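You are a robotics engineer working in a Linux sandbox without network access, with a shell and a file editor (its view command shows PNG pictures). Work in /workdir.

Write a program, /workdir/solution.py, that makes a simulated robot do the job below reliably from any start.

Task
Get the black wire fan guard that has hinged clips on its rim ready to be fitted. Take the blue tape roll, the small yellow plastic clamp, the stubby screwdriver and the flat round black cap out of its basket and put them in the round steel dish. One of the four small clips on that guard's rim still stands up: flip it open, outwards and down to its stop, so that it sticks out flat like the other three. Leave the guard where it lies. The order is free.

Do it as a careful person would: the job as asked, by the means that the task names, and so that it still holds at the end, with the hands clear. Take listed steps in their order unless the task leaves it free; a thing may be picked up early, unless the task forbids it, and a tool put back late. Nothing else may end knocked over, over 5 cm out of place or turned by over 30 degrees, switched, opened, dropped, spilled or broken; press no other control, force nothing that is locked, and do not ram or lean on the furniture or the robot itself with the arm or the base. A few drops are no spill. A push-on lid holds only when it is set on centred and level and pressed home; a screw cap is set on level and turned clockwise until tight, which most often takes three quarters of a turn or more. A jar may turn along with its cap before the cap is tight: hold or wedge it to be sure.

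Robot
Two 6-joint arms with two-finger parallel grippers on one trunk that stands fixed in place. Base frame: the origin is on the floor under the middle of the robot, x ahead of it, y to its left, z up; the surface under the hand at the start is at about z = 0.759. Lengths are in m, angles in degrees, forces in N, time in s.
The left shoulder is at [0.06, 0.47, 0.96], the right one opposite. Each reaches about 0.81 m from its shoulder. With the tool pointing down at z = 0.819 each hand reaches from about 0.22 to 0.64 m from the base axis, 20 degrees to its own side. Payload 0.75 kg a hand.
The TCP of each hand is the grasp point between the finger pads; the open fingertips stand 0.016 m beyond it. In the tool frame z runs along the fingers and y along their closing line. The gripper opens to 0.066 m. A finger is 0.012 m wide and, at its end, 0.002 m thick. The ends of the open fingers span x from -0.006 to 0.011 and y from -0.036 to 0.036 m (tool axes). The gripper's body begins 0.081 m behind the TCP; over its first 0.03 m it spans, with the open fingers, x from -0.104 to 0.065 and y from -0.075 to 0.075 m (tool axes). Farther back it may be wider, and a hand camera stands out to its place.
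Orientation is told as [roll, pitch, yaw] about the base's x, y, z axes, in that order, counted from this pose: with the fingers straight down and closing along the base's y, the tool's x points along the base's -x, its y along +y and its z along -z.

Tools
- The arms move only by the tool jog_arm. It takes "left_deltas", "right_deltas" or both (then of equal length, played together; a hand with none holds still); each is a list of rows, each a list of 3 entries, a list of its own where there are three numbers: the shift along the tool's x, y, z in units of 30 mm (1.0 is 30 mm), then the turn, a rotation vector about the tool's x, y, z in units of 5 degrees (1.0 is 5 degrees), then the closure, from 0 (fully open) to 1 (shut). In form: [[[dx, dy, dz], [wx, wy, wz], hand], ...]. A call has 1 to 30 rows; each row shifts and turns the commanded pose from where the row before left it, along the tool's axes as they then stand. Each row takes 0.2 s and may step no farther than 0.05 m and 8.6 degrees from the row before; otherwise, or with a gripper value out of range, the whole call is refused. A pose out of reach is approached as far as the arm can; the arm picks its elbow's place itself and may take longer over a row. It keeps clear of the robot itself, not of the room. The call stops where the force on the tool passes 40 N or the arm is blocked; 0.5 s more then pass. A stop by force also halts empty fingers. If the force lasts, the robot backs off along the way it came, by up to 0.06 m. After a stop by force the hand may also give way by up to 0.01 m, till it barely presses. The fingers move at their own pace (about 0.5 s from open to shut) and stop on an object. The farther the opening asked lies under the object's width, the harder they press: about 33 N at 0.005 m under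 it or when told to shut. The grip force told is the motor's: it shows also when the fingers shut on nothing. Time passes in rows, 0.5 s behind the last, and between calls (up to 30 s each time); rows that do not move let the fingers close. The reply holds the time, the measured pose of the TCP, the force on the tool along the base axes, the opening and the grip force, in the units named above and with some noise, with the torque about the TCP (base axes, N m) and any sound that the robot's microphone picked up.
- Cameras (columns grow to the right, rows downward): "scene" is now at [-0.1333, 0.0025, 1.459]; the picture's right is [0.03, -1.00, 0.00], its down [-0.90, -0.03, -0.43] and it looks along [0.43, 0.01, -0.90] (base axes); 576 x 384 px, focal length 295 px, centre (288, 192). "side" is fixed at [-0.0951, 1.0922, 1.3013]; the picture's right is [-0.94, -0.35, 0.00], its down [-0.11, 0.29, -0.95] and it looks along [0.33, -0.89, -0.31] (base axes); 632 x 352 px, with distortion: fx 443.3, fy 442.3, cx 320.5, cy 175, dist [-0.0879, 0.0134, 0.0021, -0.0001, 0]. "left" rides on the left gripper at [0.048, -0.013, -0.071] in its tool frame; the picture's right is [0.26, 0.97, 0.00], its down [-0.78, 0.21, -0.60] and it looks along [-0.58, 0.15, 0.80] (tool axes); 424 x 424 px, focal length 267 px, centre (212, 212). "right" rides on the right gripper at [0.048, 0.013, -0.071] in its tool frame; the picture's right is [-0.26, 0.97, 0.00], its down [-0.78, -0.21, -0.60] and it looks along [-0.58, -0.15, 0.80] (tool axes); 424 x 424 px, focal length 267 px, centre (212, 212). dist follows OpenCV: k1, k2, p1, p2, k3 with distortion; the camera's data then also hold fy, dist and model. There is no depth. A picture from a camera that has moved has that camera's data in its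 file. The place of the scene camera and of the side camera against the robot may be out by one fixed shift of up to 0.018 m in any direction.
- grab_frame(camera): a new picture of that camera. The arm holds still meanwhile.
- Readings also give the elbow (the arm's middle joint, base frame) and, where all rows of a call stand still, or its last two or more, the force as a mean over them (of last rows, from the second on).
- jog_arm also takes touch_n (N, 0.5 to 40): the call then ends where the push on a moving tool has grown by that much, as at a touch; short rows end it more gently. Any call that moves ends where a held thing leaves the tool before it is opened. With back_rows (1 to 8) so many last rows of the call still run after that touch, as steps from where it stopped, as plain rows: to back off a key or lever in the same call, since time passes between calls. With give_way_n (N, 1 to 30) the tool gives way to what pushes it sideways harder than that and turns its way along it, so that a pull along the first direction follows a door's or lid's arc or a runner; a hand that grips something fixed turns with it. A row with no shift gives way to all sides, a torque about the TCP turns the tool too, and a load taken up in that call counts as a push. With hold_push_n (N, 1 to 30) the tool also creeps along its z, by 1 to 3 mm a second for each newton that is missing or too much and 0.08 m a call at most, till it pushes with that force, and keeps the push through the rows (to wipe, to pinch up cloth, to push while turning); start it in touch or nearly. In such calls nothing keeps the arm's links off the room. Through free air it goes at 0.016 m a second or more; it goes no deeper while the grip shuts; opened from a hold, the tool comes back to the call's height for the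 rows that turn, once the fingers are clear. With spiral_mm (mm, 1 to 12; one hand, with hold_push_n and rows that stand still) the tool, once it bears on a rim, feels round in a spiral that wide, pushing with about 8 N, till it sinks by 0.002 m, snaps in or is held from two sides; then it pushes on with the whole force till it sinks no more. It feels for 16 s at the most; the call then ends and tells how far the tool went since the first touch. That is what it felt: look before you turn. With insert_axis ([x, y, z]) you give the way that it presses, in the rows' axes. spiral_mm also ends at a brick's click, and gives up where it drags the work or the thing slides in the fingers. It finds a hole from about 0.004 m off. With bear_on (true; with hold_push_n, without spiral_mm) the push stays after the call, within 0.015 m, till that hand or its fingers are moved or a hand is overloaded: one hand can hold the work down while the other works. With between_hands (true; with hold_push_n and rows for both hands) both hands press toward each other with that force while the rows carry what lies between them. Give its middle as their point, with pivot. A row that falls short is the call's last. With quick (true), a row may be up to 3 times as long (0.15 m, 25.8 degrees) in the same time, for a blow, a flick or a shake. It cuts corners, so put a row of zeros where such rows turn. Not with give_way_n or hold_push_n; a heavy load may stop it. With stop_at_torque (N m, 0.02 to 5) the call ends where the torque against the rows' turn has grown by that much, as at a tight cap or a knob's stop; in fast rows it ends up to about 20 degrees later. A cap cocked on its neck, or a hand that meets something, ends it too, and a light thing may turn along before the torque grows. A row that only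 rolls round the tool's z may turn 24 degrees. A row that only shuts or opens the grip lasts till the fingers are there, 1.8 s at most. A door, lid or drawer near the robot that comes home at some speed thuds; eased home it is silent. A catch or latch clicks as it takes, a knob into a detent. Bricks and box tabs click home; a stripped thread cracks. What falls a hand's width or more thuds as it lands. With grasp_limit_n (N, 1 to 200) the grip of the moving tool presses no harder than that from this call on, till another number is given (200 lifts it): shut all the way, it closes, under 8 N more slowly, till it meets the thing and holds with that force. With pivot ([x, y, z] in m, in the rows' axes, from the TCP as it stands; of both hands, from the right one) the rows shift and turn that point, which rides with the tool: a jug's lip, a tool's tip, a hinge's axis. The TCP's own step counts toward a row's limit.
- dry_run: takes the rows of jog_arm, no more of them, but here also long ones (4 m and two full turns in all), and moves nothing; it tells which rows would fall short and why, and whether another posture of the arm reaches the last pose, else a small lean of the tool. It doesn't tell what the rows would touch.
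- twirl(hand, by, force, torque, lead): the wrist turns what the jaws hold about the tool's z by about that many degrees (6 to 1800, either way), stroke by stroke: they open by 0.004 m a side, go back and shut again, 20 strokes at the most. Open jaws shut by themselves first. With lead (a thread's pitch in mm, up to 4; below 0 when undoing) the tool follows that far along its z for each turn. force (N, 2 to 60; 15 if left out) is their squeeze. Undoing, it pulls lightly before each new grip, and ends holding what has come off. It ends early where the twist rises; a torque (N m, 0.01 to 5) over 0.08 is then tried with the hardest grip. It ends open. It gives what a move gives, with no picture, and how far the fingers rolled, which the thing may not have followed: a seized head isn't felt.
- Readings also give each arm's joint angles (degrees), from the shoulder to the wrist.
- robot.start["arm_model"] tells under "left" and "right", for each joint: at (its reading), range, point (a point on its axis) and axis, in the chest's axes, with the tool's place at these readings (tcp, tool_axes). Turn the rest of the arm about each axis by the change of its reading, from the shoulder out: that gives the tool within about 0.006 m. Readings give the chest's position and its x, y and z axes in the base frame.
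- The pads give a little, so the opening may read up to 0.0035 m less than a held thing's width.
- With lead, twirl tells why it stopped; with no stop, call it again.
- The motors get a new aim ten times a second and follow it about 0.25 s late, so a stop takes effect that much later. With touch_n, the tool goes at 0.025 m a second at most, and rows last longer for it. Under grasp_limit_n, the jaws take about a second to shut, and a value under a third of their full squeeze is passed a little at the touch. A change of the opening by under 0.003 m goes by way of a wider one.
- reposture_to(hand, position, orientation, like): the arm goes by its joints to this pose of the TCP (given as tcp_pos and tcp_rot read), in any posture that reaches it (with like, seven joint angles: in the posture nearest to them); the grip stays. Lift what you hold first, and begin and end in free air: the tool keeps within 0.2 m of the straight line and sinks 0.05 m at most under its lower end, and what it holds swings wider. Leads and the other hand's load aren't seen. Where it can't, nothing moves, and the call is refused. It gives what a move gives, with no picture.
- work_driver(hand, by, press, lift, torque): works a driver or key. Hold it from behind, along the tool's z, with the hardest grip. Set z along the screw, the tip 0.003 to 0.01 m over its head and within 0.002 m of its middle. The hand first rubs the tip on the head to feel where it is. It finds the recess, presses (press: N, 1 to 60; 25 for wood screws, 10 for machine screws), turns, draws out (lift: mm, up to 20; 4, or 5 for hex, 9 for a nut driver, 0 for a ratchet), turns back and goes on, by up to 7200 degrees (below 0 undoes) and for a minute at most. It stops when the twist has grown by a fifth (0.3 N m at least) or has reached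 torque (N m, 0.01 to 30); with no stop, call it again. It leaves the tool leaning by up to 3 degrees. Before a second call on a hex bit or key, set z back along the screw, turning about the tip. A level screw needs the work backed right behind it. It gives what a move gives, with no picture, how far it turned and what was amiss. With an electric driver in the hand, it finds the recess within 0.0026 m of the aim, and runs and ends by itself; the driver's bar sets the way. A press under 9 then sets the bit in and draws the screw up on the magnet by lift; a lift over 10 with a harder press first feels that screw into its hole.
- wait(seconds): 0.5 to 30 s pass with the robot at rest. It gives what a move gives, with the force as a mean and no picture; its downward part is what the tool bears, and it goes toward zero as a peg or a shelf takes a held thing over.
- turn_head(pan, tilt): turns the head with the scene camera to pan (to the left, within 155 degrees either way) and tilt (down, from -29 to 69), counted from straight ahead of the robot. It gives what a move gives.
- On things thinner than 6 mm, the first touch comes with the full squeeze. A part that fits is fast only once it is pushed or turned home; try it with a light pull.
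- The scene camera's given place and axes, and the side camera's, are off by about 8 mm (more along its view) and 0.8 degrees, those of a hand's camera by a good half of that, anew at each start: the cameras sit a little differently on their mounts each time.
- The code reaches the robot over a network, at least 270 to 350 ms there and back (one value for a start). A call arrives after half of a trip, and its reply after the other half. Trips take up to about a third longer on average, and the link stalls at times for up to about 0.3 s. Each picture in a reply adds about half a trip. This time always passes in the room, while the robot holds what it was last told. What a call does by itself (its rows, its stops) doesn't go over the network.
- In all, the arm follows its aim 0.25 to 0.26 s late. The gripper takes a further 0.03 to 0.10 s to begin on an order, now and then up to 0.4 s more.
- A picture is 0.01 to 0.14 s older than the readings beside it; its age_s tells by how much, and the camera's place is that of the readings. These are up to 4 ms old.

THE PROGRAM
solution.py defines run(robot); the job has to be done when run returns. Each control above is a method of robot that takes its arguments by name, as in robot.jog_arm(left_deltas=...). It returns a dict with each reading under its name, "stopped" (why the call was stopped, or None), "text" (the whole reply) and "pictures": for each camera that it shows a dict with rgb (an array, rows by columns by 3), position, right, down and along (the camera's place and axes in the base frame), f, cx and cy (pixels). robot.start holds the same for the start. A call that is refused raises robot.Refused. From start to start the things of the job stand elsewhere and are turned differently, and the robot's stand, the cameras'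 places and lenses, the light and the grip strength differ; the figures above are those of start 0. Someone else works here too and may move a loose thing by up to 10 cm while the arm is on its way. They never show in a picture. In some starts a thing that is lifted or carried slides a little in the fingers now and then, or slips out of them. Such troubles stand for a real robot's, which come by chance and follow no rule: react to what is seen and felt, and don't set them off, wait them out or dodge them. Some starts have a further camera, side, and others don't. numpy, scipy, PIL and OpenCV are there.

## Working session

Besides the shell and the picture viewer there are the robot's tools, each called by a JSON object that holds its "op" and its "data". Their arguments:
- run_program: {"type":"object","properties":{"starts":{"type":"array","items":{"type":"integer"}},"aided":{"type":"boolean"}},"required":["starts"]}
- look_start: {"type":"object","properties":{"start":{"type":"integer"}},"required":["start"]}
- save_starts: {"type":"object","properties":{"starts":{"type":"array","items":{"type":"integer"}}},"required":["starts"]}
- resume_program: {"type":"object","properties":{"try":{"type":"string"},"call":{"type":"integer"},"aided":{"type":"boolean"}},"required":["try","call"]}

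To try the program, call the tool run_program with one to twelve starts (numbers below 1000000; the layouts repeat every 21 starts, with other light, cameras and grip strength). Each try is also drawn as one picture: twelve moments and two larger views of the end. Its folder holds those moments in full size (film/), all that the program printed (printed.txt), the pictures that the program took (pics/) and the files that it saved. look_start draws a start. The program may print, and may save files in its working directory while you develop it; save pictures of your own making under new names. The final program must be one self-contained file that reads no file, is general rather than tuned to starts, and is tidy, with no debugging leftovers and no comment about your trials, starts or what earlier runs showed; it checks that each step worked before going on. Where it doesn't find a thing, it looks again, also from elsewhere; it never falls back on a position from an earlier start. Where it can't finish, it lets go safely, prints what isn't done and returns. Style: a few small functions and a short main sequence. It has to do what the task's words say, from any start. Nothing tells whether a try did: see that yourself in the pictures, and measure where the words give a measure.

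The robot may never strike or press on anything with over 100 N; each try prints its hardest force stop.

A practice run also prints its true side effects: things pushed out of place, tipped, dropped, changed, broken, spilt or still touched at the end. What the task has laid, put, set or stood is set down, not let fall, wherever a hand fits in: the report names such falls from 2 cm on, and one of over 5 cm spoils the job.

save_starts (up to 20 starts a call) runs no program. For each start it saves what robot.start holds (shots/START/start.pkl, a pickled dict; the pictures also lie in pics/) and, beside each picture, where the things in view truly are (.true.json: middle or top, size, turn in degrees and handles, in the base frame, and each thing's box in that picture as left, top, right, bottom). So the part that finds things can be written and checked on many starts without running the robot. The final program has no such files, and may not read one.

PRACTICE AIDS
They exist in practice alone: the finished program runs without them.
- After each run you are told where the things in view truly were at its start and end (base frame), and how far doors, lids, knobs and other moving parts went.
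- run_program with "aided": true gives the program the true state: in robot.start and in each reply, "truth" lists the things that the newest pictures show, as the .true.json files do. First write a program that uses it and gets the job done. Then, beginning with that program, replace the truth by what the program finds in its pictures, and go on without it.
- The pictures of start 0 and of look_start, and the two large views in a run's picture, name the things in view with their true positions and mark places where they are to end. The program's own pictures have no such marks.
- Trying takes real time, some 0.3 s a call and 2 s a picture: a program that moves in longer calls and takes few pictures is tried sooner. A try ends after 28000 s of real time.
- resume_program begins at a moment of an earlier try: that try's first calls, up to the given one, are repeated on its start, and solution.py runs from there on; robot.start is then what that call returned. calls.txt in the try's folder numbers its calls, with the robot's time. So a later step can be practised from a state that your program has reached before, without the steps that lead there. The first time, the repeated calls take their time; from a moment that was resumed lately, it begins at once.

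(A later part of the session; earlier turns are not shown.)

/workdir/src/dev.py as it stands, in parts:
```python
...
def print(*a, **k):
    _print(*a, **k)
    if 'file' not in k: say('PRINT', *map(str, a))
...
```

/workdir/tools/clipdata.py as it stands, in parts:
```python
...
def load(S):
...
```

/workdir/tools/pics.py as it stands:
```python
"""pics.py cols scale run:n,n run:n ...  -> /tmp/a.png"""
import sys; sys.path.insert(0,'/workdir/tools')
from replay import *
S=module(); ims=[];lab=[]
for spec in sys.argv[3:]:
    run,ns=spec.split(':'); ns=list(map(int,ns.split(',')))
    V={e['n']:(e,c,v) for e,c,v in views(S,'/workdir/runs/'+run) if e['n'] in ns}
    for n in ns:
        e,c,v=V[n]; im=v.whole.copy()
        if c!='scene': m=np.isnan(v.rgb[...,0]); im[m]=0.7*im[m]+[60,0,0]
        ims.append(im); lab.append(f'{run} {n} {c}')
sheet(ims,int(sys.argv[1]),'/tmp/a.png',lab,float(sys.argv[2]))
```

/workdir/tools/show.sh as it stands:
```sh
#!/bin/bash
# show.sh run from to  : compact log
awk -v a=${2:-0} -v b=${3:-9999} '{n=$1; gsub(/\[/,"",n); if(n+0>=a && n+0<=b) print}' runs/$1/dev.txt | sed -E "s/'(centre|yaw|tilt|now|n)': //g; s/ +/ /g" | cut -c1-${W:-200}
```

View /tmp/a.png

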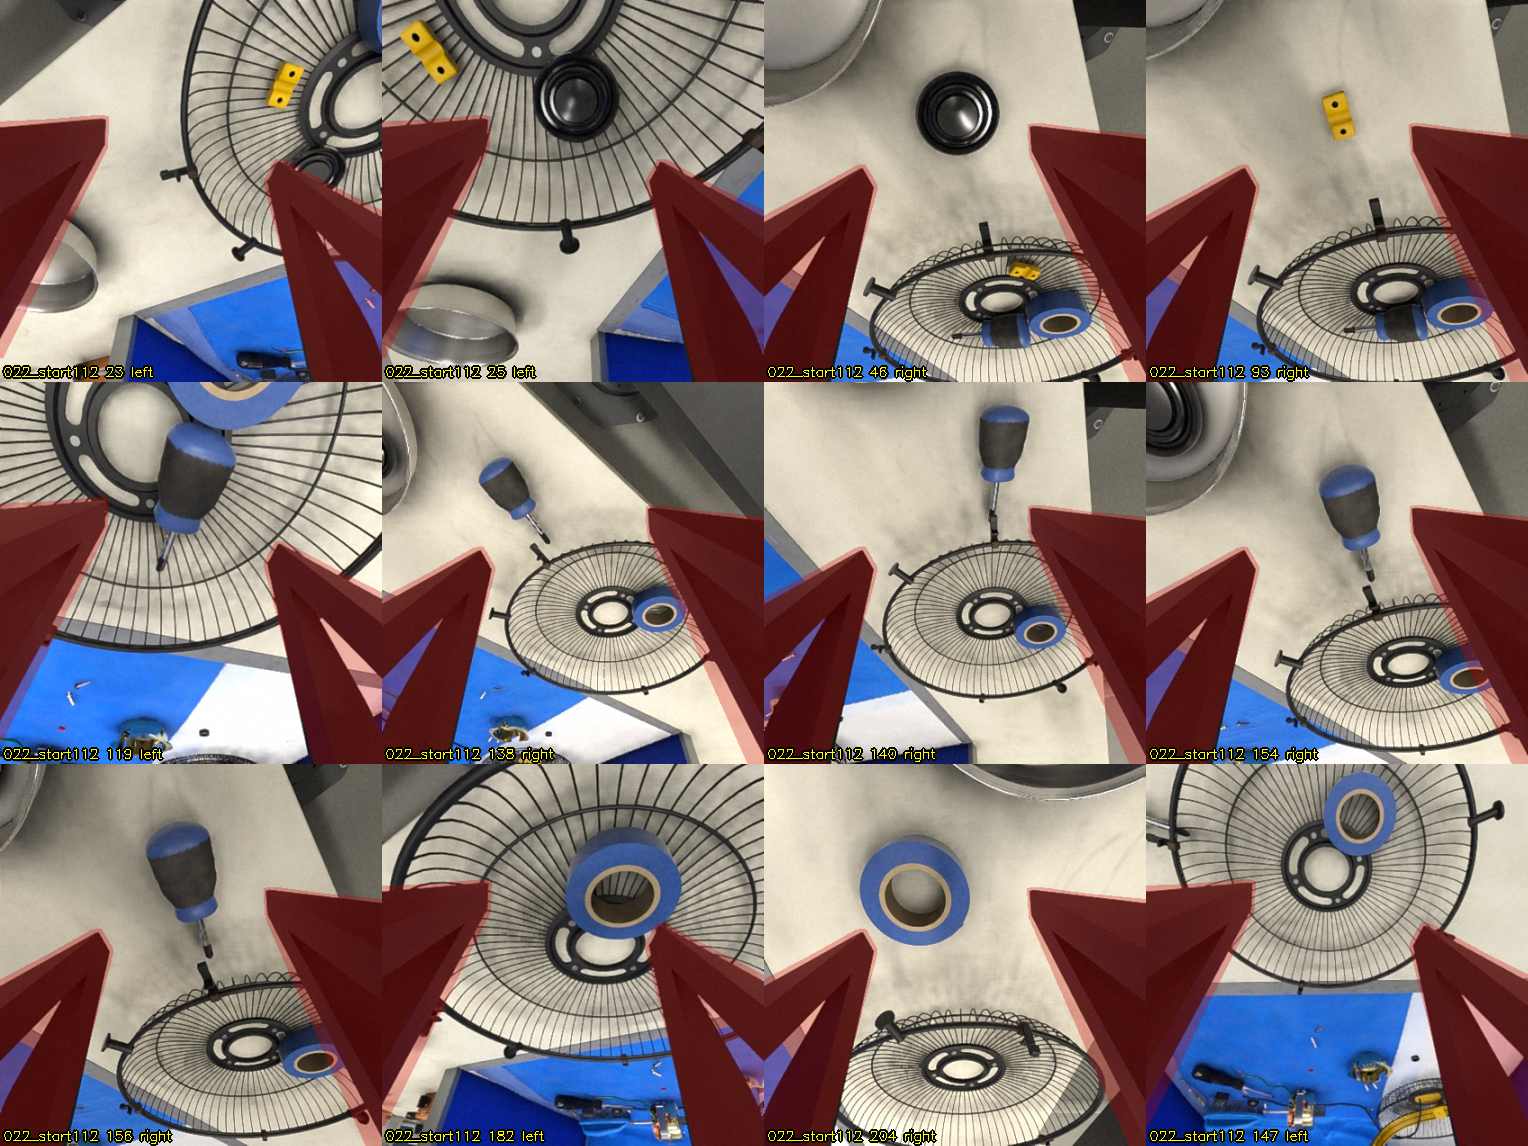

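```bash
cd /workdir && W=150 tools/show.sh 022_start118 60 116 | grep -v "rings\|clips\| mv " ; python3 - <<'E'
import pickle
L=pickle.load(open('/workdir/runs/022_start118/log.pkl','rb'))['log']
print([(e['n'],list(e['pic'])[0][0],e['why'][1][:3]) for e in L])
E
```

```text
[62 119s] dish ([ 0.47 -0.055] 0.0327) [19. 4.] {}
[62 119s] PRINT Trouble: the dish is not where it was
[69 131s] lower right 4.5
[70 133s] grip right 0.0554 0.0554
[74 141s] dish ([ 0.482 -0.008] 0.4954) [132. -8.] {}
[74 141s] CHART True [0.392 0.236] [ 0.482 -0.008] {} {}
[78 150s] CAL right [ 0.0461 0.0131 -0.0738] [0.261 1.0996] [0.0187 0.0121 0.0055]
[80 156s] dish ([ 0.485 -0.003] 0.5966) [3. 5.] {}
[80 156s] seek black cap [ 0.485 -0.003 0. ] 0.064 -> ([ 0.533 -0.033 0. ] 0.0626) {}
[80 156s] seek yellow clamp [ 0.485 -0.003 0. ] 0.064 -> ([ 0.423 -0.017 0. ] 0.0) {}
[80 156s] seek stubby screwdriver [ 0.485 -0.003 0. ] 0.064 -> ([0.461 0.0566 3.4034] 0.4366) {}
[80 156s] seek tape roll [ 0.485 -0.003 0. ] 0.064 -> ([0.467 0.047 0. ] 0.1244) {}
[85 168s] CAL left [ 0.0487 -0.0121 -0.0756] [-0.8106 -0.0665] [ 0.0243 0.0132 -0.0013]
[85 168s] seek tape roll [0.392 0.236 0. ] 0.16 -> ([0.342 0.2672 0. ] 0.8004) {}
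[85 168s] seek stubby screwdriver [0.392 0.236 0. ] 0.16 -> ([0.4028 0.2676 0. ] 0.8265) {}
[85 168s] seek yellow clamp [0.392 0.236 0. ] 0.16 -> ([0.35 0.1872 5.4978] 0.8583) {}
[85 168s] seek black cap [0.392 0.236 0. ] 0.16 -> ([0.256 0.226 0. ] 0.2122) {}
[85 168s] seek black cap [0.392 0.236 0. ] 0.16 -> ([0.412 0.238 0. ] 0.163) {}
[85 168s] seek black cap [0.4385 0.1165 0. ] 0.38 -> ([0.3201 0.0257 0. ] 0.0647) {}
[87 173s] seek black cap [0.392 0.236 0. ] 0.16 -> ([0.412 0.24 0. ] 0.1592) {}
[89 177s] seek black cap [0.392 0.236 0. ] 0.16 -> ([0.256 0.218 0. ] 0.1764) {}
[92 185s] seek black cap [ 0.485 -0.003 0. ] 0.16 -> ([ 0.503 -0.059 0. ] 0.2029) {}
[94 189s] seek black cap [ 0.485 -0.003 0. ] 0.16 -> ([0.507 0.047 0. ] 0.0703) {}
[97 198s] seek black cap [0.4385 0.1165 0. ] 0.16 -> ([0.4085 0.2445 0. ] 0.239) {}
[99 202s] seek black cap [0.4385 0.1165 0. ] 0.16 -> ([0.4665 0.1145 0. ] 0.0902) {}
[101 206s] seek black cap [0.4385 0.2665 0. ] 0.16 -> ([0.4285 0.2665 0. ] 0.1522) {}
[103 210s] seek black cap [0.4385 0.2665 0. ] 0.16 -> ([0.2805 0.2605 0. ] 0.1775) {}
[105 215s] seek black cap [0.4385 0.4165 0. ] 0.16 -> ([0.4465 0.3845 0. ] 0.1043) {}
[107 219s] seek black cap [0.4385 0.4165 0. ] 0.16 -> ([0.4445 0.3625 0. ] 0.1057) {}
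[110 226s] seek black cap [ 0.4385 -0.0335 0. ] 0.16 -> ([0.4585 0.0765 0. ] 0.1147) {}
[112 230s] seek black cap [ 0.4385 -0.0335 0. ] 0.16 -> ([0.3265 0.0265 0. ] 0.0649) {}
[114 234s] seek black cap [ 0.4385 -0.1835 0. ] 0.16 -> ([ 0.4885 -0.0495 0. ] 0.1611) {}
[116 238s] seek black cap [ 0.4385 -0.1835 0. ] 0.16 -> ([ 0.4685 -0.0415 0. ] 0.0106) {}
[116 238s] PLAN yellow clamp (left (0.0 0.4) [0.35 0.1872 5.4978] [ 0.4553 -0.033 4.6832])
[(4, 's', 'att'), (6, 'r', 'ove'), (8, 'r', 'ove'), (10, 'r', 'ove'), (13, 'l', 'ove'), (15, 'l', 'ove'), (17, 'l', 'ove'), (19, 'l', 'ove'), (21, 'l', 'che'), (27, 'l', 'che'), (29, 'l', 'loc'), (50, 'r', 'loc'), (52, 'r', 'loc'), (62, 'r', 'put'), (74, 's', 'att'), (76, 'r', 'ove'), (78, 'r', 'ove'), (80, 'r', 'ove'), (83, 'l', 'ove'), (85, 'l', 'ove'), (87, 'l', 'ove'), (89, 'l', 'ove'), (92, 'r', 'ove'), (94, 'r', 'ove'), (97, 'l', 'ove'), (99, 'l', 'ove'), (101, 'l', 'ove'), (103, 'l', 'ove'), (105, 'l', 'ove'), (107, 'l', 'ove'), (110, 'r', 'ove'), (112, 'r', 'ove'), (114, 'r', 'ove'), (116, 'r', 'ove'), (119, 'l', 'loc'), (130, 'l', 'put'), (142, 'r', 'ove'), (145, 'l', 'loc'), (154, 'l', 'put'), (170, 'r', 'ove'), (173, 'l', 'loc'), (195, 'r', 'loc'), (197, 'r', 'loc'), (206, 'r', 'put'), (227, 's', 'att'), (229, 'r', 'ove'), (231, 'r', 'ove'), (233, 'r', 'ove'), (236, 'l', 'ove'), (238, 'l', 'ove'), (240, 'l', 'ove'), (242, 'l', 'ove'), (245, 'r', 'ove'), (247, 'r', 'ove'), (250, 'l', 'ove'), (252, 'l', 'ove'), (254, 'l', 'ove'), (256, 'l', 'ove'), (258, 'l', 'ove'), (260, 'l', 'ove'), (262, 'l', 'ove'), (265, 'r', 'ove'), (267, 'r', 'ove'), (269, 'r', 'ove'), (271, 'r', 'ove'), (273, 'r', 'loc'), (282, 'r', 'put'), (303, 's', 'att'), (305, 'r', 'ove'), (307, 'r', 'ove'), (309, 'r', 'ove'), (312, 'l', 'ove'), (314, 'l', 'ove'),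 (316, 'l', 'ove'), (318, 'l', 'ove'), (321, 'r', 'ove'), (323, 'r', 'ove'), (326, 'l', 'ove'), (328, 'l', 'ove'), (330, 'l', 'ove'), (332, 'l', 'ove'), (334, 'l', 'ove'), (336, 'l', 'ove'), (338, 'l', 'ove'), (341, 'r', 'ove'), (343, 'r', 'ove'), (345, 'r', 'ove'), (347, 'r', 'ove'), (349, 'r', 'loc'), (358, 'r', 'put'), (371, 'l', 'ove')]
```

```bash
cd /workdir && python3 tools/pics.py 4 0.9 022_start118:74,76,78,110,112,206,282,371
```

```text
(no output)
```

View /tmp/a.png

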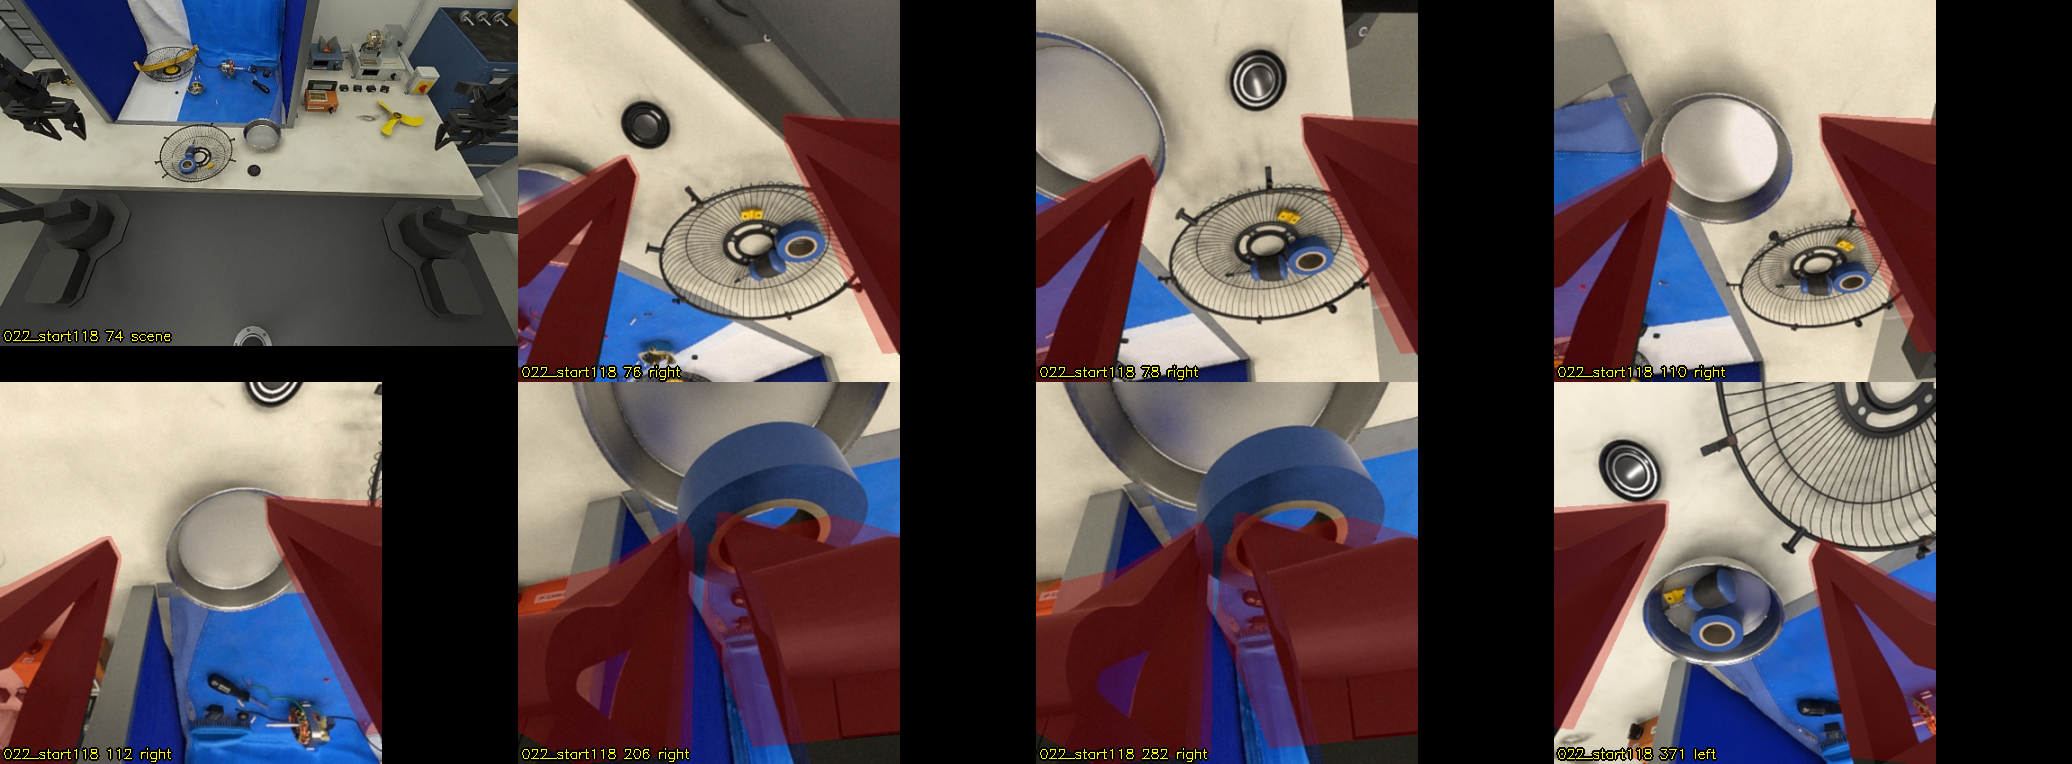

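```bash
cd /workdir && W=150 tools/show.sh 022_start118 204 212 | grep -v "rings\|clips" ; W=150 tools/show.sh 022_start118 281 288 | grep -v "rings\|clips"; echo; W=150 tools/show.sh 022_start114 100 420 | grep "PRINT\|STOP\|SOUND\|PLAN\|CHART\|lower\|grip\| dish \|seek stub.*0.05 \|seek stub.*0.064"
```

```text
[204 405s] mv r [ 0.326 -0.07 0.872 1.054 0.407] err [ 0.5 -1.4 0.1] [ 0.2 -0.2] gap 0.015 19.8 F (-0.4 -0.7 -11.2) elb 110
[205 408s] mv r [ 0.488 -0.021 0.872 -0. 0.4 ] err [-1.8 1.5 -1.8] [-0.1 -0.2] gap 0.015 19.9 F (-16.8 -22.0 -1.4) elb 57
[206 408s] dish ([0.481 0.003] 0.3108) [-5. 6.] {}
[207 410s] mv r [ 0.483 -0.015 0.838 12.566 0.4 ] err [1.2 0.5 1.6] [ 0.1 -0. ] gap 0.015 20.4 F (3.3 4.4 6.0) elb 58
[208 412s] mv r [ 0.483 -0.015 0.826 12.566 0.4 ] err [-0.2 0.7 0.2] [ 0.1 -0.1] gap 0.015 19.9 F (3.0 4.3 5.7) elb 59
[209 414s] mv r [ 0.483 -0.015 0.814 12.566 0.4 ] err [ 0.7 0. -0.9] [ 0.2 -0.1] gap 0.015 20.1 F (1.5 2.9 4.9) elb 60
[210 415s] mv r [ 0.483 -0.015 0.801 12.566 0.4 ] err [1.5 3.3 9.4] [-0.3 0.6] gap 0.0152 19.5 F (2.4 3.6 11.8) elb 60
[211 417s] mv r [ 0.483 -0.015 0.81 12.566 0.4 ] err [-0.1 -0.7 -0.7] [-0.4 0.2] gap 0.0154 19.8 F (11.8 17.8 -4.9) elb 61
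[211 417s] lower right 31.4
[211 417s] PRINT Trouble: the tape roll does not get down
[212 419s] mv r [ 0.483 -0.016 0.872 -0.008 0.404] err [-1.7 -1.6 -6.8] [ 0.2 -0.3] gap 0.0152 19.9 F (2.8 2.8 -8.1) elb 58
[281 566s] mv r [ 0.496 -0.011 0.872 -0. 0.4 ] err [-0.3 -0.7 -2.7] [ 0.1 -0.3] gap 0.0142 20.0 F (-17.8 -24.7 -2.1) elb 50
[282 566s] dish ([0.482 0.005] 0.3173) [-3. 8.] {}
[283 568s] mv r [ 0.493 -0.003 0.838 6.283 0.4 ] err [ 0.7 1.2 -0.3] [-0.1 -0.3] gap 0.0141 20.2 F (-16.2 -23.8 0.9) elb 49
[284 570s] mv r [ 0.493 -0.003 0.826 6.283 0.4 ] err [0.4 1.6 1. ] [-0.2 0.2] gap 0.0141 20.2 F (4.3 5.7 4.7) elb 50
[285 571s] mv r [ 0.493 -0.003 0.814 6.283 0.4 ] err [0.8 1.1 1.5] [-0. 0.2] gap 0.0141 19.9 F (3.5 5.3 5.0) elb 51
[286 573s] mv r [ 0.493 -0.003 0.801 6.283 0.4 ] err [3. 2.7 8.4] [-0.5 0.7] gap 0.014 19.9 F (4.6 7.6 9.6) elb 51
[287 574s] mv r [ 0.493 -0.003 0.809 6.283 0.4 ] err [ 1.3 -0.1 0.6] [-0.7 0.2] gap 0.014 19.3 F (8.3 11.7 -5.4) elb 51
[287 574s] lower right 30.4
[287 574s] PRINT Trouble: the tape roll does not get down
[288 576s] mv r [ 0.494 -0.003 0.872 -0.012 0.403] err [-2.1 -0.3 -5.9] [ 0.2 -0.3] gap 0.014 19.4 F (3.4 3.5 -8.8) elb 47

[101 194s] lower right -1.3
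[102 195s] grip right 0.0 0.0129
[105 199s] dish ([ 0.486 -0.092] 0.6341) [5. 4.] {}
[113 212s] lower right -1.3
[114 214s] grip right 0.0199 0.0198
[117 218s] dish ([ 0.482 -0.096] 0.6022) [-4. -4.] {}
[117 218s] PLAN stubby screwdriver (left (0.0 0.2) [0.4356 0.2088 0. ] [ 0.353 -0.0215 4.7124])
[120 227s] seek stubby screwdriver [0.4356 0.2088 0. ] 0.05 -> ([0.4356 0.2096 0. ] 0.8631) {}
[125 235s] lower left -0.4
[126 237s] grip left 0.0 0.0323
[139 260s] lower left -1.0
[140 262s] grip left 0.0393 0.0396
[141 264s] PLAN stubby screwdriver (right (3.1416 0.0) [ 0.353 -0.0215 4.7124] [ 0.453 -0.08 4.7124])
[144 274s] seek stubby screwdriver [ 0.353 -0.0215 4.7124] 0.05 -> ([ 0.371 -0.0675 7.0686] 0.2354) {}
[144 274s] PRINT Trouble: the stubby screwdriver is not where it was
[147 280s] dish ([ 0.482 -0.096] 0.5011) [132. -96.] {}
[147 280s] CHART True [0.426 0.178] [ 0.482 -0.096] {} {}
[153 295s] dish ([ 0.488 -0.094] 0.5826) [6. 2.] {}
[153 295s] seek stubby screwdriver [ 0.488 -0.094 0. ] 0.064 -> ([ 0.4812 -0.032 3.0916] 0.2871) {}
[160 311s] seek stubby screwdriver [0.4228 0.2148 0.15 ] 0.05 -> ([0.4208 0.2192 0.2 ] 0.4436) {}
[162 314s] seek stubby screwdriver [0.3928 0.164 5.1242] 0.05 -> ([0.3896 0.1644 5.0242] 0.4359) {}
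[165 324s] seek stubby screwdriver [ 0.3858 -0.1096 4.6124] 0.05 -> ([ 0.3926 -0.11 4.6624] 0.8762) {}
[165 324s] PLAN stubby screwdriver (right (3.1416 0.4) [ 0.3926 -0.11 4.6624] [ 0.459 -0.078 4.7124])
[167 328s] seek stubby screwdriver [ 0.3926 -0.11 4.6624] 0.05 -> ([ 0.3926 -0.11 4.7124] 0.8144) {}
[170 333s] lower right 25.1
[170 333s] PRINT Trouble: the fingers do not get down beside the stubby screwdriver
[171 335s] grip right 0.0601 0.0601
[175 342s] dish ([ 0.48 -0.096] 0.5186) [130. -96.] {}
[175 342s] CHART True [0.426 0.178] [ 0.48 -0.096] {} {}
[181 357s] dish ([ 0.486 -0.096] 0.5966) [6. 0.] {}
[181 357s] seek stubby screwdriver [ 0.486 -0.096 0. ] 0.064 -> ([ 0.48 -0.034 2.768] 0.2412) {}
[188 374s] seek stubby screwdriver [0.4228 0.2156 0.1618] 0.05 -> ([0.4176 0.2152 3.1534] 0.4446) {}
[190 376s] seek stubby screwdriver [0.3924 0.1632 5.0742] 0.05 -> ([0.4176 0.2088 9.4248] 0.4479) {}
[193 387s] seek stubby screwdriver [ 0.386 -0.1094 4.6124] 0.05 -> ([ 0.3912 -0.1106 4.6624] 0.8776) {}
[193 387s] PLAN stubby screwdriver (right (3.1416 0.4) [ 0.3912 -0.1106 4.6624] [ 0.457 -0.08 4.7124])
[195 391s] seek stubby screwdriver [ 0.3912 -0.1106 4.6624] 0.05 -> ([ 0.392 -0.1098 4.7124] 0.8106) {}
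[199 398s] lower right 14.2
[199 398s] PRINT Trouble: the fingers do not get down beside the stubby screwdriver
[200 400s] grip right 0.0605 0.0601
[204 408s] dish ([ 0.478 -0.098] 0.4971) [128. -98.] {}
[204 408s] CHART True [0.426 0.178] [ 0.478 -0.098] {} {}
[210 422s] dish ([ 0.484 -0.097] 0.6034) [6. 1.] {}
[210 422s] seek stubby screwdriver [ 0.484 -0.097 0. ] 0.064 -> ([ 0.476 -0.035 2.818] 0.2835) {}
[217 439s] seek stubby screwdriver [0.4228 0.2144 0.1118] 0.05 -> ([0.4176 0.216 3.2034] 0.4506) {}
[219 442s] seek stubby screwdriver [0.3932 0.164 5.0742] 0.05 -> ([0.392 0.166 5.1242] 0.4267) {}
[219 442s] seek stubby screwdriver [0.455 0.0405 0. ] 0.38 -> ([ 0.385 -0.1091 4.6124] 0.7659) {}
[222 453s] seek stubby screwdriver [ 0.385 -0.1091 4.6124] 0.05 -> ([ 0.3918 -0.1103 4.6624] 0.8749) {}
[222 453s] PLAN stubby screwdriver (right (3.1416 0.4) [ 0.3918 -0.1103 4.6624] [ 0.455 -0.081 4.7124])
[224 457s] seek stubby screwdriver [ 0.3918 -0.1103 4.6624] 0.05 -> ([ 0.3918 -0.1095 4.6624] 0.797) {}
[228 464s] lower right 14.1
[228 464s] PRINT Trouble: the fingers do not get down beside the stubby screwdriver
[229 466s] grip right 0.0605 0.0601
[233 473s] dish ([ 0.476 -0.098] 0.5218) [126. -98.] {}
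[233 473s] CHART True [0.426 0.178] [ 0.476 -0.098] {} {}
[239 488s] dish ([ 0.48 -0.097] 0.6106) [4. 1.] {}
[239 488s] seek stubby screwdriver [ 0.48 -0.097 0. ] 0.064 -> ([ 0.4744 -0.0358 2.818 ] 0.2677) {}
[246 505s] seek stubby screwdriver [0.4232 0.2144 0.1 ] 0.05 -> ([0.422 0.2172 0.1618] 0.4473) {}
[248 507s] seek stubby screwdriver [0.394 0.164 5.1242] 0.05 -> ([0.3916 0.1644 5.0242] 0.4283) {}
[248 507s] seek stubby screwdriver [0.453 0.0405 0. ] 0.38 -> ([ 0.3858 -0.1091 4.6124] 0.7799) {}
[251 518s] seek stubby screwdriver [ 0.3858 -0.1091 4.6124] 0.05 -> ([ 0.3918 -0.1103 4.6624] 0.8812) {}
[251 518s] PLAN stubby screwdriver (right (3.1416 0.4) [ 0.3918 -0.1103 4.6624] [ 0.451 -0.081 4.7124])
[253 521s] seek stubby screwdriver [ 0.3918 -0.1103 4.6624] 0.05 -> ([ 0.3926 -0.1095 4.7124] 0.7894) {}
[258 530s] lower right 8.9
[259 536s] grip right 0.0 0.0337
[262 540s] dish ([ 0.461 -0.091] 0.1007) [-19. 6.] {}
[262 540s] PRINT Trouble: the dish is not where it was
[267 549s] lower right 51.2
[271 557s] grip right 0.0 0.004
[275 566s] lower right 31.8
[276 568s] grip right 0.0156 0.0162
[277 570s] PRINT Trouble: the stubby screwdriver has swivelled in the fingers
[280 576s] dish ([ 0.398 -0.078] 0.3752) [ 48. -78.] {}
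[280 576s] CHART True [0.426 0.178] [ 0.398 -0.078] {} {}
[286 589s] dish ([ 0.427 -0.075] 0.3195) [29. 3.] {}
[286 589s] seek stubby screwdriver [ 0.427 -0.075 0. ] 0.064 -> ([ 0.449 -0.1346 5.9214] 0.5931) {}
[291 601s] PLAN stubby screwdriver (right (3.1416 0.2) [ 0.449 -0.1346 5.9214] [ 0.4541 -0.0726 4.4506])
[294 613s] seek stubby screwdriver [ 0.449 -0.1346 5.9214] 0.05 -> ([ 0.423 -0.0926 9.5866] 0.0188) {}
[294 613s] PRINT Trouble: the stubby screwdriver is not where it was
[297 621s] dish ([ 0.398 -0.078] 0.3712) [ 48. -78.] {}
[297 621s] CHART True [0.426 0.178] [ 0.398 -0.078] {} {}
[303 635s] dish ([ 0.426 -0.073] 0.3197) [28. 5.] {}
[303 635s] seek stubby screwdriver [ 0.426 -0.073 0. ] 0.064 -> ([ 0.4488 -0.1326 5.9714] 0.5889) {}
[308 647s] PLAN stubby screwdriver (right (3.1416 0.0) [ 0.4488 -0.1326 5.9714] [ 0.4522 -0.0621 4.7124])
[311 659s] seek stubby screwdriver [ 0.4488 -0.1326 5.9714] 0.05 -> ([ 0.4588 -0.0846 6.495 ] 0.018) {}
[311 659s] PRINT Trouble: the stubby screwdriver is not where it was
[314 667s] dish ([ 0.396 -0.078] 0.3695) [ 46. -78.] {}
[314 667s] CHART True [0.426 0.178] [ 0.396 -0.078] {} {}
[320 681s] dish ([ 0.427 -0.074] 0.3203) [31. 4.] {}
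[320 681s] seek stubby screwdriver [ 0.427 -0.074 0. ] 0.064 -> ([ 0.449 -0.1348 5.9214] 0.596) {}
[327 698s] seek stubby screwdriver [0.4228 0.2152 0.1618] 0.05 -> ([0.4156 0.2152 3.1534] 0.4555) {}
[329 700s] seek stubby screwdriver [0.3928 0.164 5.0742] 0.05 -> ([0.4152 0.2088 9.4248] 0.4537) {}
[332 711s] seek stubby screwdriver [ 0.4001 -0.0536 4.077 ] 0.05 -> ([ 0.4145 -0.0636 4.127 ] 0.6457) {}
[332 711s] PLAN stubby screwdriver (right (3.1416 0.2) [ 0.4145 -0.0636 4.127 ] [ 0.4541 -0.0716 4.4506])
[334 713s] seek stubby screwdriver [ 0.4145 -0.0636 4.127 ] 0.05 -> ([ 0.4213 -0.0776 4.3888] 0.5203) {}
[334 713s] PLAN stubby screwdriver (right (3.1416 0.4) [ 0.4213 -0.0776 4.3888] [ 0.4571 -0.0746 4.1888])
[336 716s] seek stubby screwdriver [ 0.4213 -0.0776 4.3888] 0.05 -> ([ 0.3993 -0.068 10.2102] 0.6222) {}
[336 716s] PLAN stubby screwdriver (right (3.1416 0.0) [ 0.3993 -0.068 10.2102] [ 0.4541 -0.0716 4.4506])
[338 719s] seek stubby screwdriver [ 0.3993 -0.068 10.2102] 0.05 -> ([ 0.4161 -0.0652 10.472 ] 0.6262) {}
[338 719s] PLAN stubby screwdriver (right (3.1416 0.4) [ 0.4161 -0.0652 10.472 ] [ 0.4571 -0.0746 4.1888])
[340 722s] seek stubby screwdriver [ 0.4161 -0.0652 10.472 ] 0.05 -> ([ 0.3937 -0.0592 16.0698] 0.5949) {}
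[340 722s] PLAN stubby screwdriver (right (3.1416 0.0) [ 0.3937 -0.0592 16.0698] [ 0.4541 -0.0716 4.4506])
[342 726s] seek stubby screwdriver [ 0.3937 -0.0592 16.0698] 0.05 -> ([ 0.4093 -0.058 16.3816] 0.6333) {}
[342 726s] PLAN stubby screwdriver (right (3.1416 0.2) [ 0.4093 -0.058 16.3816] [ 0.4541 -0.0716 4.4506])
[344 729s] seek stubby screwdriver [ 0.4093 -0.058 16.3816] 0.05 -> ([ 0.4093 -0.0656 16.5434] 0.6638) {}
[344 729s] PLAN stubby screwdriver (right (3.1416 0.2) [ 0.4093 -0.0656 16.5434] [ 0.4541 -0.0716 4.4506])
[346 731s] seek stubby screwdriver [ 0.4093 -0.0656 16.5434] 0.05 -> ([ 0.4169 -0.0716 16.8052] 0.6273) {}
[346 731s] PLAN stubby screwdriver (right (3.1416 0.2) [ 0.4169 -0.0716 16.8052] [ 0.4541 -0.0716 4.4506])
[348 734s] seek stubby screwdriver [ 0.4169 -0.0716 16.8052] 0.05 -> ([ 0.4453 -0.1232 21.8411] 0.5244) {}
[348 734s] PLAN stubby screwdriver (right (3.1416 0.2) [ 0.4453 -0.1232 21.8411] [ 0.4541 -0.0716 4.4506])
[350 738s] seek stubby screwdriver [ 0.4453 -0.1232 21.8411] 0.05 -> ([ 0.4317 -0.1628 22.2647] 0.4468) {}
[350 738s] PRINT Trouble: the stubby screwdriver is not where it was
[353 745s] dish ([ 0.398 -0.078] 0.3774) [ 48. -78.] {}
[353 745s] CHART True [0.426 0.178] [ 0.398 -0.078] {} {}
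[359 759s] dish ([ 0.427 -0.075] 0.3238) [29. 3.] {}
[359 759s] seek stubby screwdriver [ 0.427 -0.075 0. ] 0.064 -> ([ 0.447 -0.1326 2.9916] 0.5618) {}
[364 771s] PLAN tape roll (left (0.0 0.4) [0.3752 0.208 5.4978] [ 0.4015 -0.0758 5.4978])
[371 785s] lower left 0.7
[372 787s] grip left 0.0 0.0145
[375 792s] dish ([ 0.415 -0.077] 0.1602) [-12. -2.] {}
[375 792s] PRINT Trouble: the dish is not where it was
[385 809s] lower left 1.2
[386 812s] grip left 0.0209 0.0208
[390 818s] dish ([ 0.398 -0.078] 0.3769) [ 48. -78.] {}
[390 818s] CHART True [0.426 0.178] [ 0.398 -0.078] {} {}
[396 832s] dish ([ 0.427 -0.074] 0.3274) [29. 4.] {}
[396 832s] seek stubby screwdriver [ 0.427 -0.074 0. ] 0.064 -> ([ 0.4498 -0.1328 5.9714] 0.6026) {}
[401 844s] PLAN tape roll (left (0.0 0.4) [0.376 0.2068 5.236 ] [ 0.4026 -0.0813 5.4978])
[408 858s] lower left -0.5
[409 859s] grip left 0.0 0.0152
[412 864s] dish ([ 0.429 -0.086] 0.14) [ 2. -12.] {}
[412 864s] PRINT Trouble: the dish is not where it was
```

```bash
cd /workdir && python3 tools/pics.py 4 0.9 022_start114:147,165,167,253,262,280,286,334; W=150 tools/show.sh 022_start114 253 277 | grep -v "rings\|clips"
```

```text
[253 521s] seek stubby screwdriver [ 0.3918 -0.1103 4.6624] 0.05 -> ([ 0.3926 -0.1095 4.7124] 0.7894) {}
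[254 524s] mv r [ 0.393 -0.11 0.801 7.854 0.4 ] err [ 0.7 0.6 -1.3] [-0.4 -0.2] gap 0.0531 0.0 F (-8.8 -8.3 4.2) elb 101
[255 526s] mv r [ 0.393 -0.11 0.787 7.854 0.4 ] err [-0.4 -0.6 -0.2] [0.1 0.1] gap 0.0531 0.0 F (-2.3 -0.5 4.8) elb 102
[256 527s] mv r [ 0.393 -0.11 0.775 7.854 0.4 ] err [1.9 0.2 2.3] [0.3 0.1] gap 0.0531 1.0 F (-6.2 -7.1 5.1) elb 102
[257 528s] mv r [ 0.393 -0.11 0.769 7.854 0.4 ] err [3. 0.6 4.9] [0.6 0.4] gap 0.0528 0.1 F (2.8 -1.2 10.7) elb 102
[258 530s] mv r [ 0.393 -0.11 0.774 7.854 0.4 ] err [ 1.1 -0.8 1.5] [ 0.4 -0. ] gap 0.0531 0.2 F (9.2 8.0 -8.7) elb 102
[258 530s] lower right 8.9
[259 536s] grip right 0.0 0.0337
[260 538s] mv r [ 0.394 -0.109 0.884 1.587 0.407] err [-1.5 -3.8 -4.8] [-0.2 -0.4] gap 0.0033 33.3 F (0.0 -0.2 -12.3) elb 97
[261 540s] mv r [ 0.451 -0.081 0.884 1.571 0.4 ] err [-0.6 1.8 -0.7] [-0.1 -0.1] gap 0.0033 32.8 F (-15.0 -12.6 -4.5) elb 78
[262 540s] dish ([ 0.461 -0.091] 0.1007) [-19. 6.] {}
[262 540s] PRINT Trouble: the dish is not where it was
[263 542s] mv r [ 0.393 -0.11 0.884 1.571 0.4 ] err [ 0.1 -0.9 -0.6] [ 0. -0.1] gap 0.0033 33.6 F (13.3 11.7 -5.1) elb 97
[264 544s] mv r [ 0.393 -0.11 0.836 7.854 0.4 ] err [-0.4 0.3 1.4] [ 0. -0.1] gap 0.0033 32.4 F (2.1 2.1 2.6) elb 100
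[265 546s] mv r [ 0.393 -0.11 0.824 7.854 0.4 ] err [0.4 2.2 3.3] [0.3 0.4] gap 0.0033 33.1 F (-2.0 -0.2 6.8) elb 100
[266 547s] mv r [ 0.393 -0.11 0.812 7.854 0.4 ] err [0.5 3.1 4.2] [0.7 0.6] gap 0.0033 33.2 F (-0.7 1.0 7.2) elb 101
[267 549s] mv r [ 0.393 -0.11 0.816 7.854 0.4 ] err [1.2 1.1 1.7] [0.7 0.4] gap 0.0033 33.2 F (4.8 5.0 -9.3) elb 101
[267 549s] lower right 51.2
[268 551s] mv r [ 0.394 -0.108 0.884 1.584 0.407] err [ 0.1 -0.7 -1.7] [-0.2 0.1] gap 0.0033 33.3 F (0.4 1.1 -12.7) elb 97
[269 553s] mv r [ 0.365 -0.022 0.884 1.047 0.4 ] err [-0.3 0.9 0.3] [ 0.1 -0. ] gap 0.0033 33.3 F (-7.7 -14.9 -4.7) elb 88
[270 556s] mv r [ 0.344 -0.059 0.832 7.33 0. ] err [3.3 5.3 7.7] [0.3 1.2] gap 0.003 33.0 F (1.5 4.3 8.9) elb 77
[271 557s] grip right 0.0 0.004
[272 562s] mv r [ 0.363 -0.027 0.781 7.33 0.4 ] err [-0.3 7.6 15.6] [1.3 1.9] gap 0.0122 4.8 F (0.3 9.0 16.5) elb 95
[273 563s] mv r [ 0.365 -0.022 0.801 7.33 0.4 ] err [ 0.4 -1.1 -0.8] [ 0.2 -0. ] gap 0.0116 2.5 F (-6.7 -8.8 3.1) elb 93
[274 565s] mv r [ 0.365 -0.022 0.787 7.33 0.4 ] err [-0.5 4.7 9.8] [1. 1.3] gap 0.0116 2.2 F (1.6 6.0 12.3) elb 93
[275 566s] mv r [ 0.365 -0.022 0.797 7.33 0.4 ] err [ 4.4 -1.5 8.4] [-0. 0.8] gap 0.0086 20.6 F (1.7 2.2 -0.3) elb 93
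[275 566s] lower right 31.8
[276 568s] grip right 0.0156 0.0162
[277 570s] mv r [ 0.371 -0.024 0.83 1.052 0.415] err [ 1.3 -4.2 -2.9] [-0.3 -0.4] gap 0.0158 0.3 F (0.0 -0.1 -8.5) elb 93
[277 570s] PRINT Trouble: the stubby screwdriver has swivelled in the fingers
```

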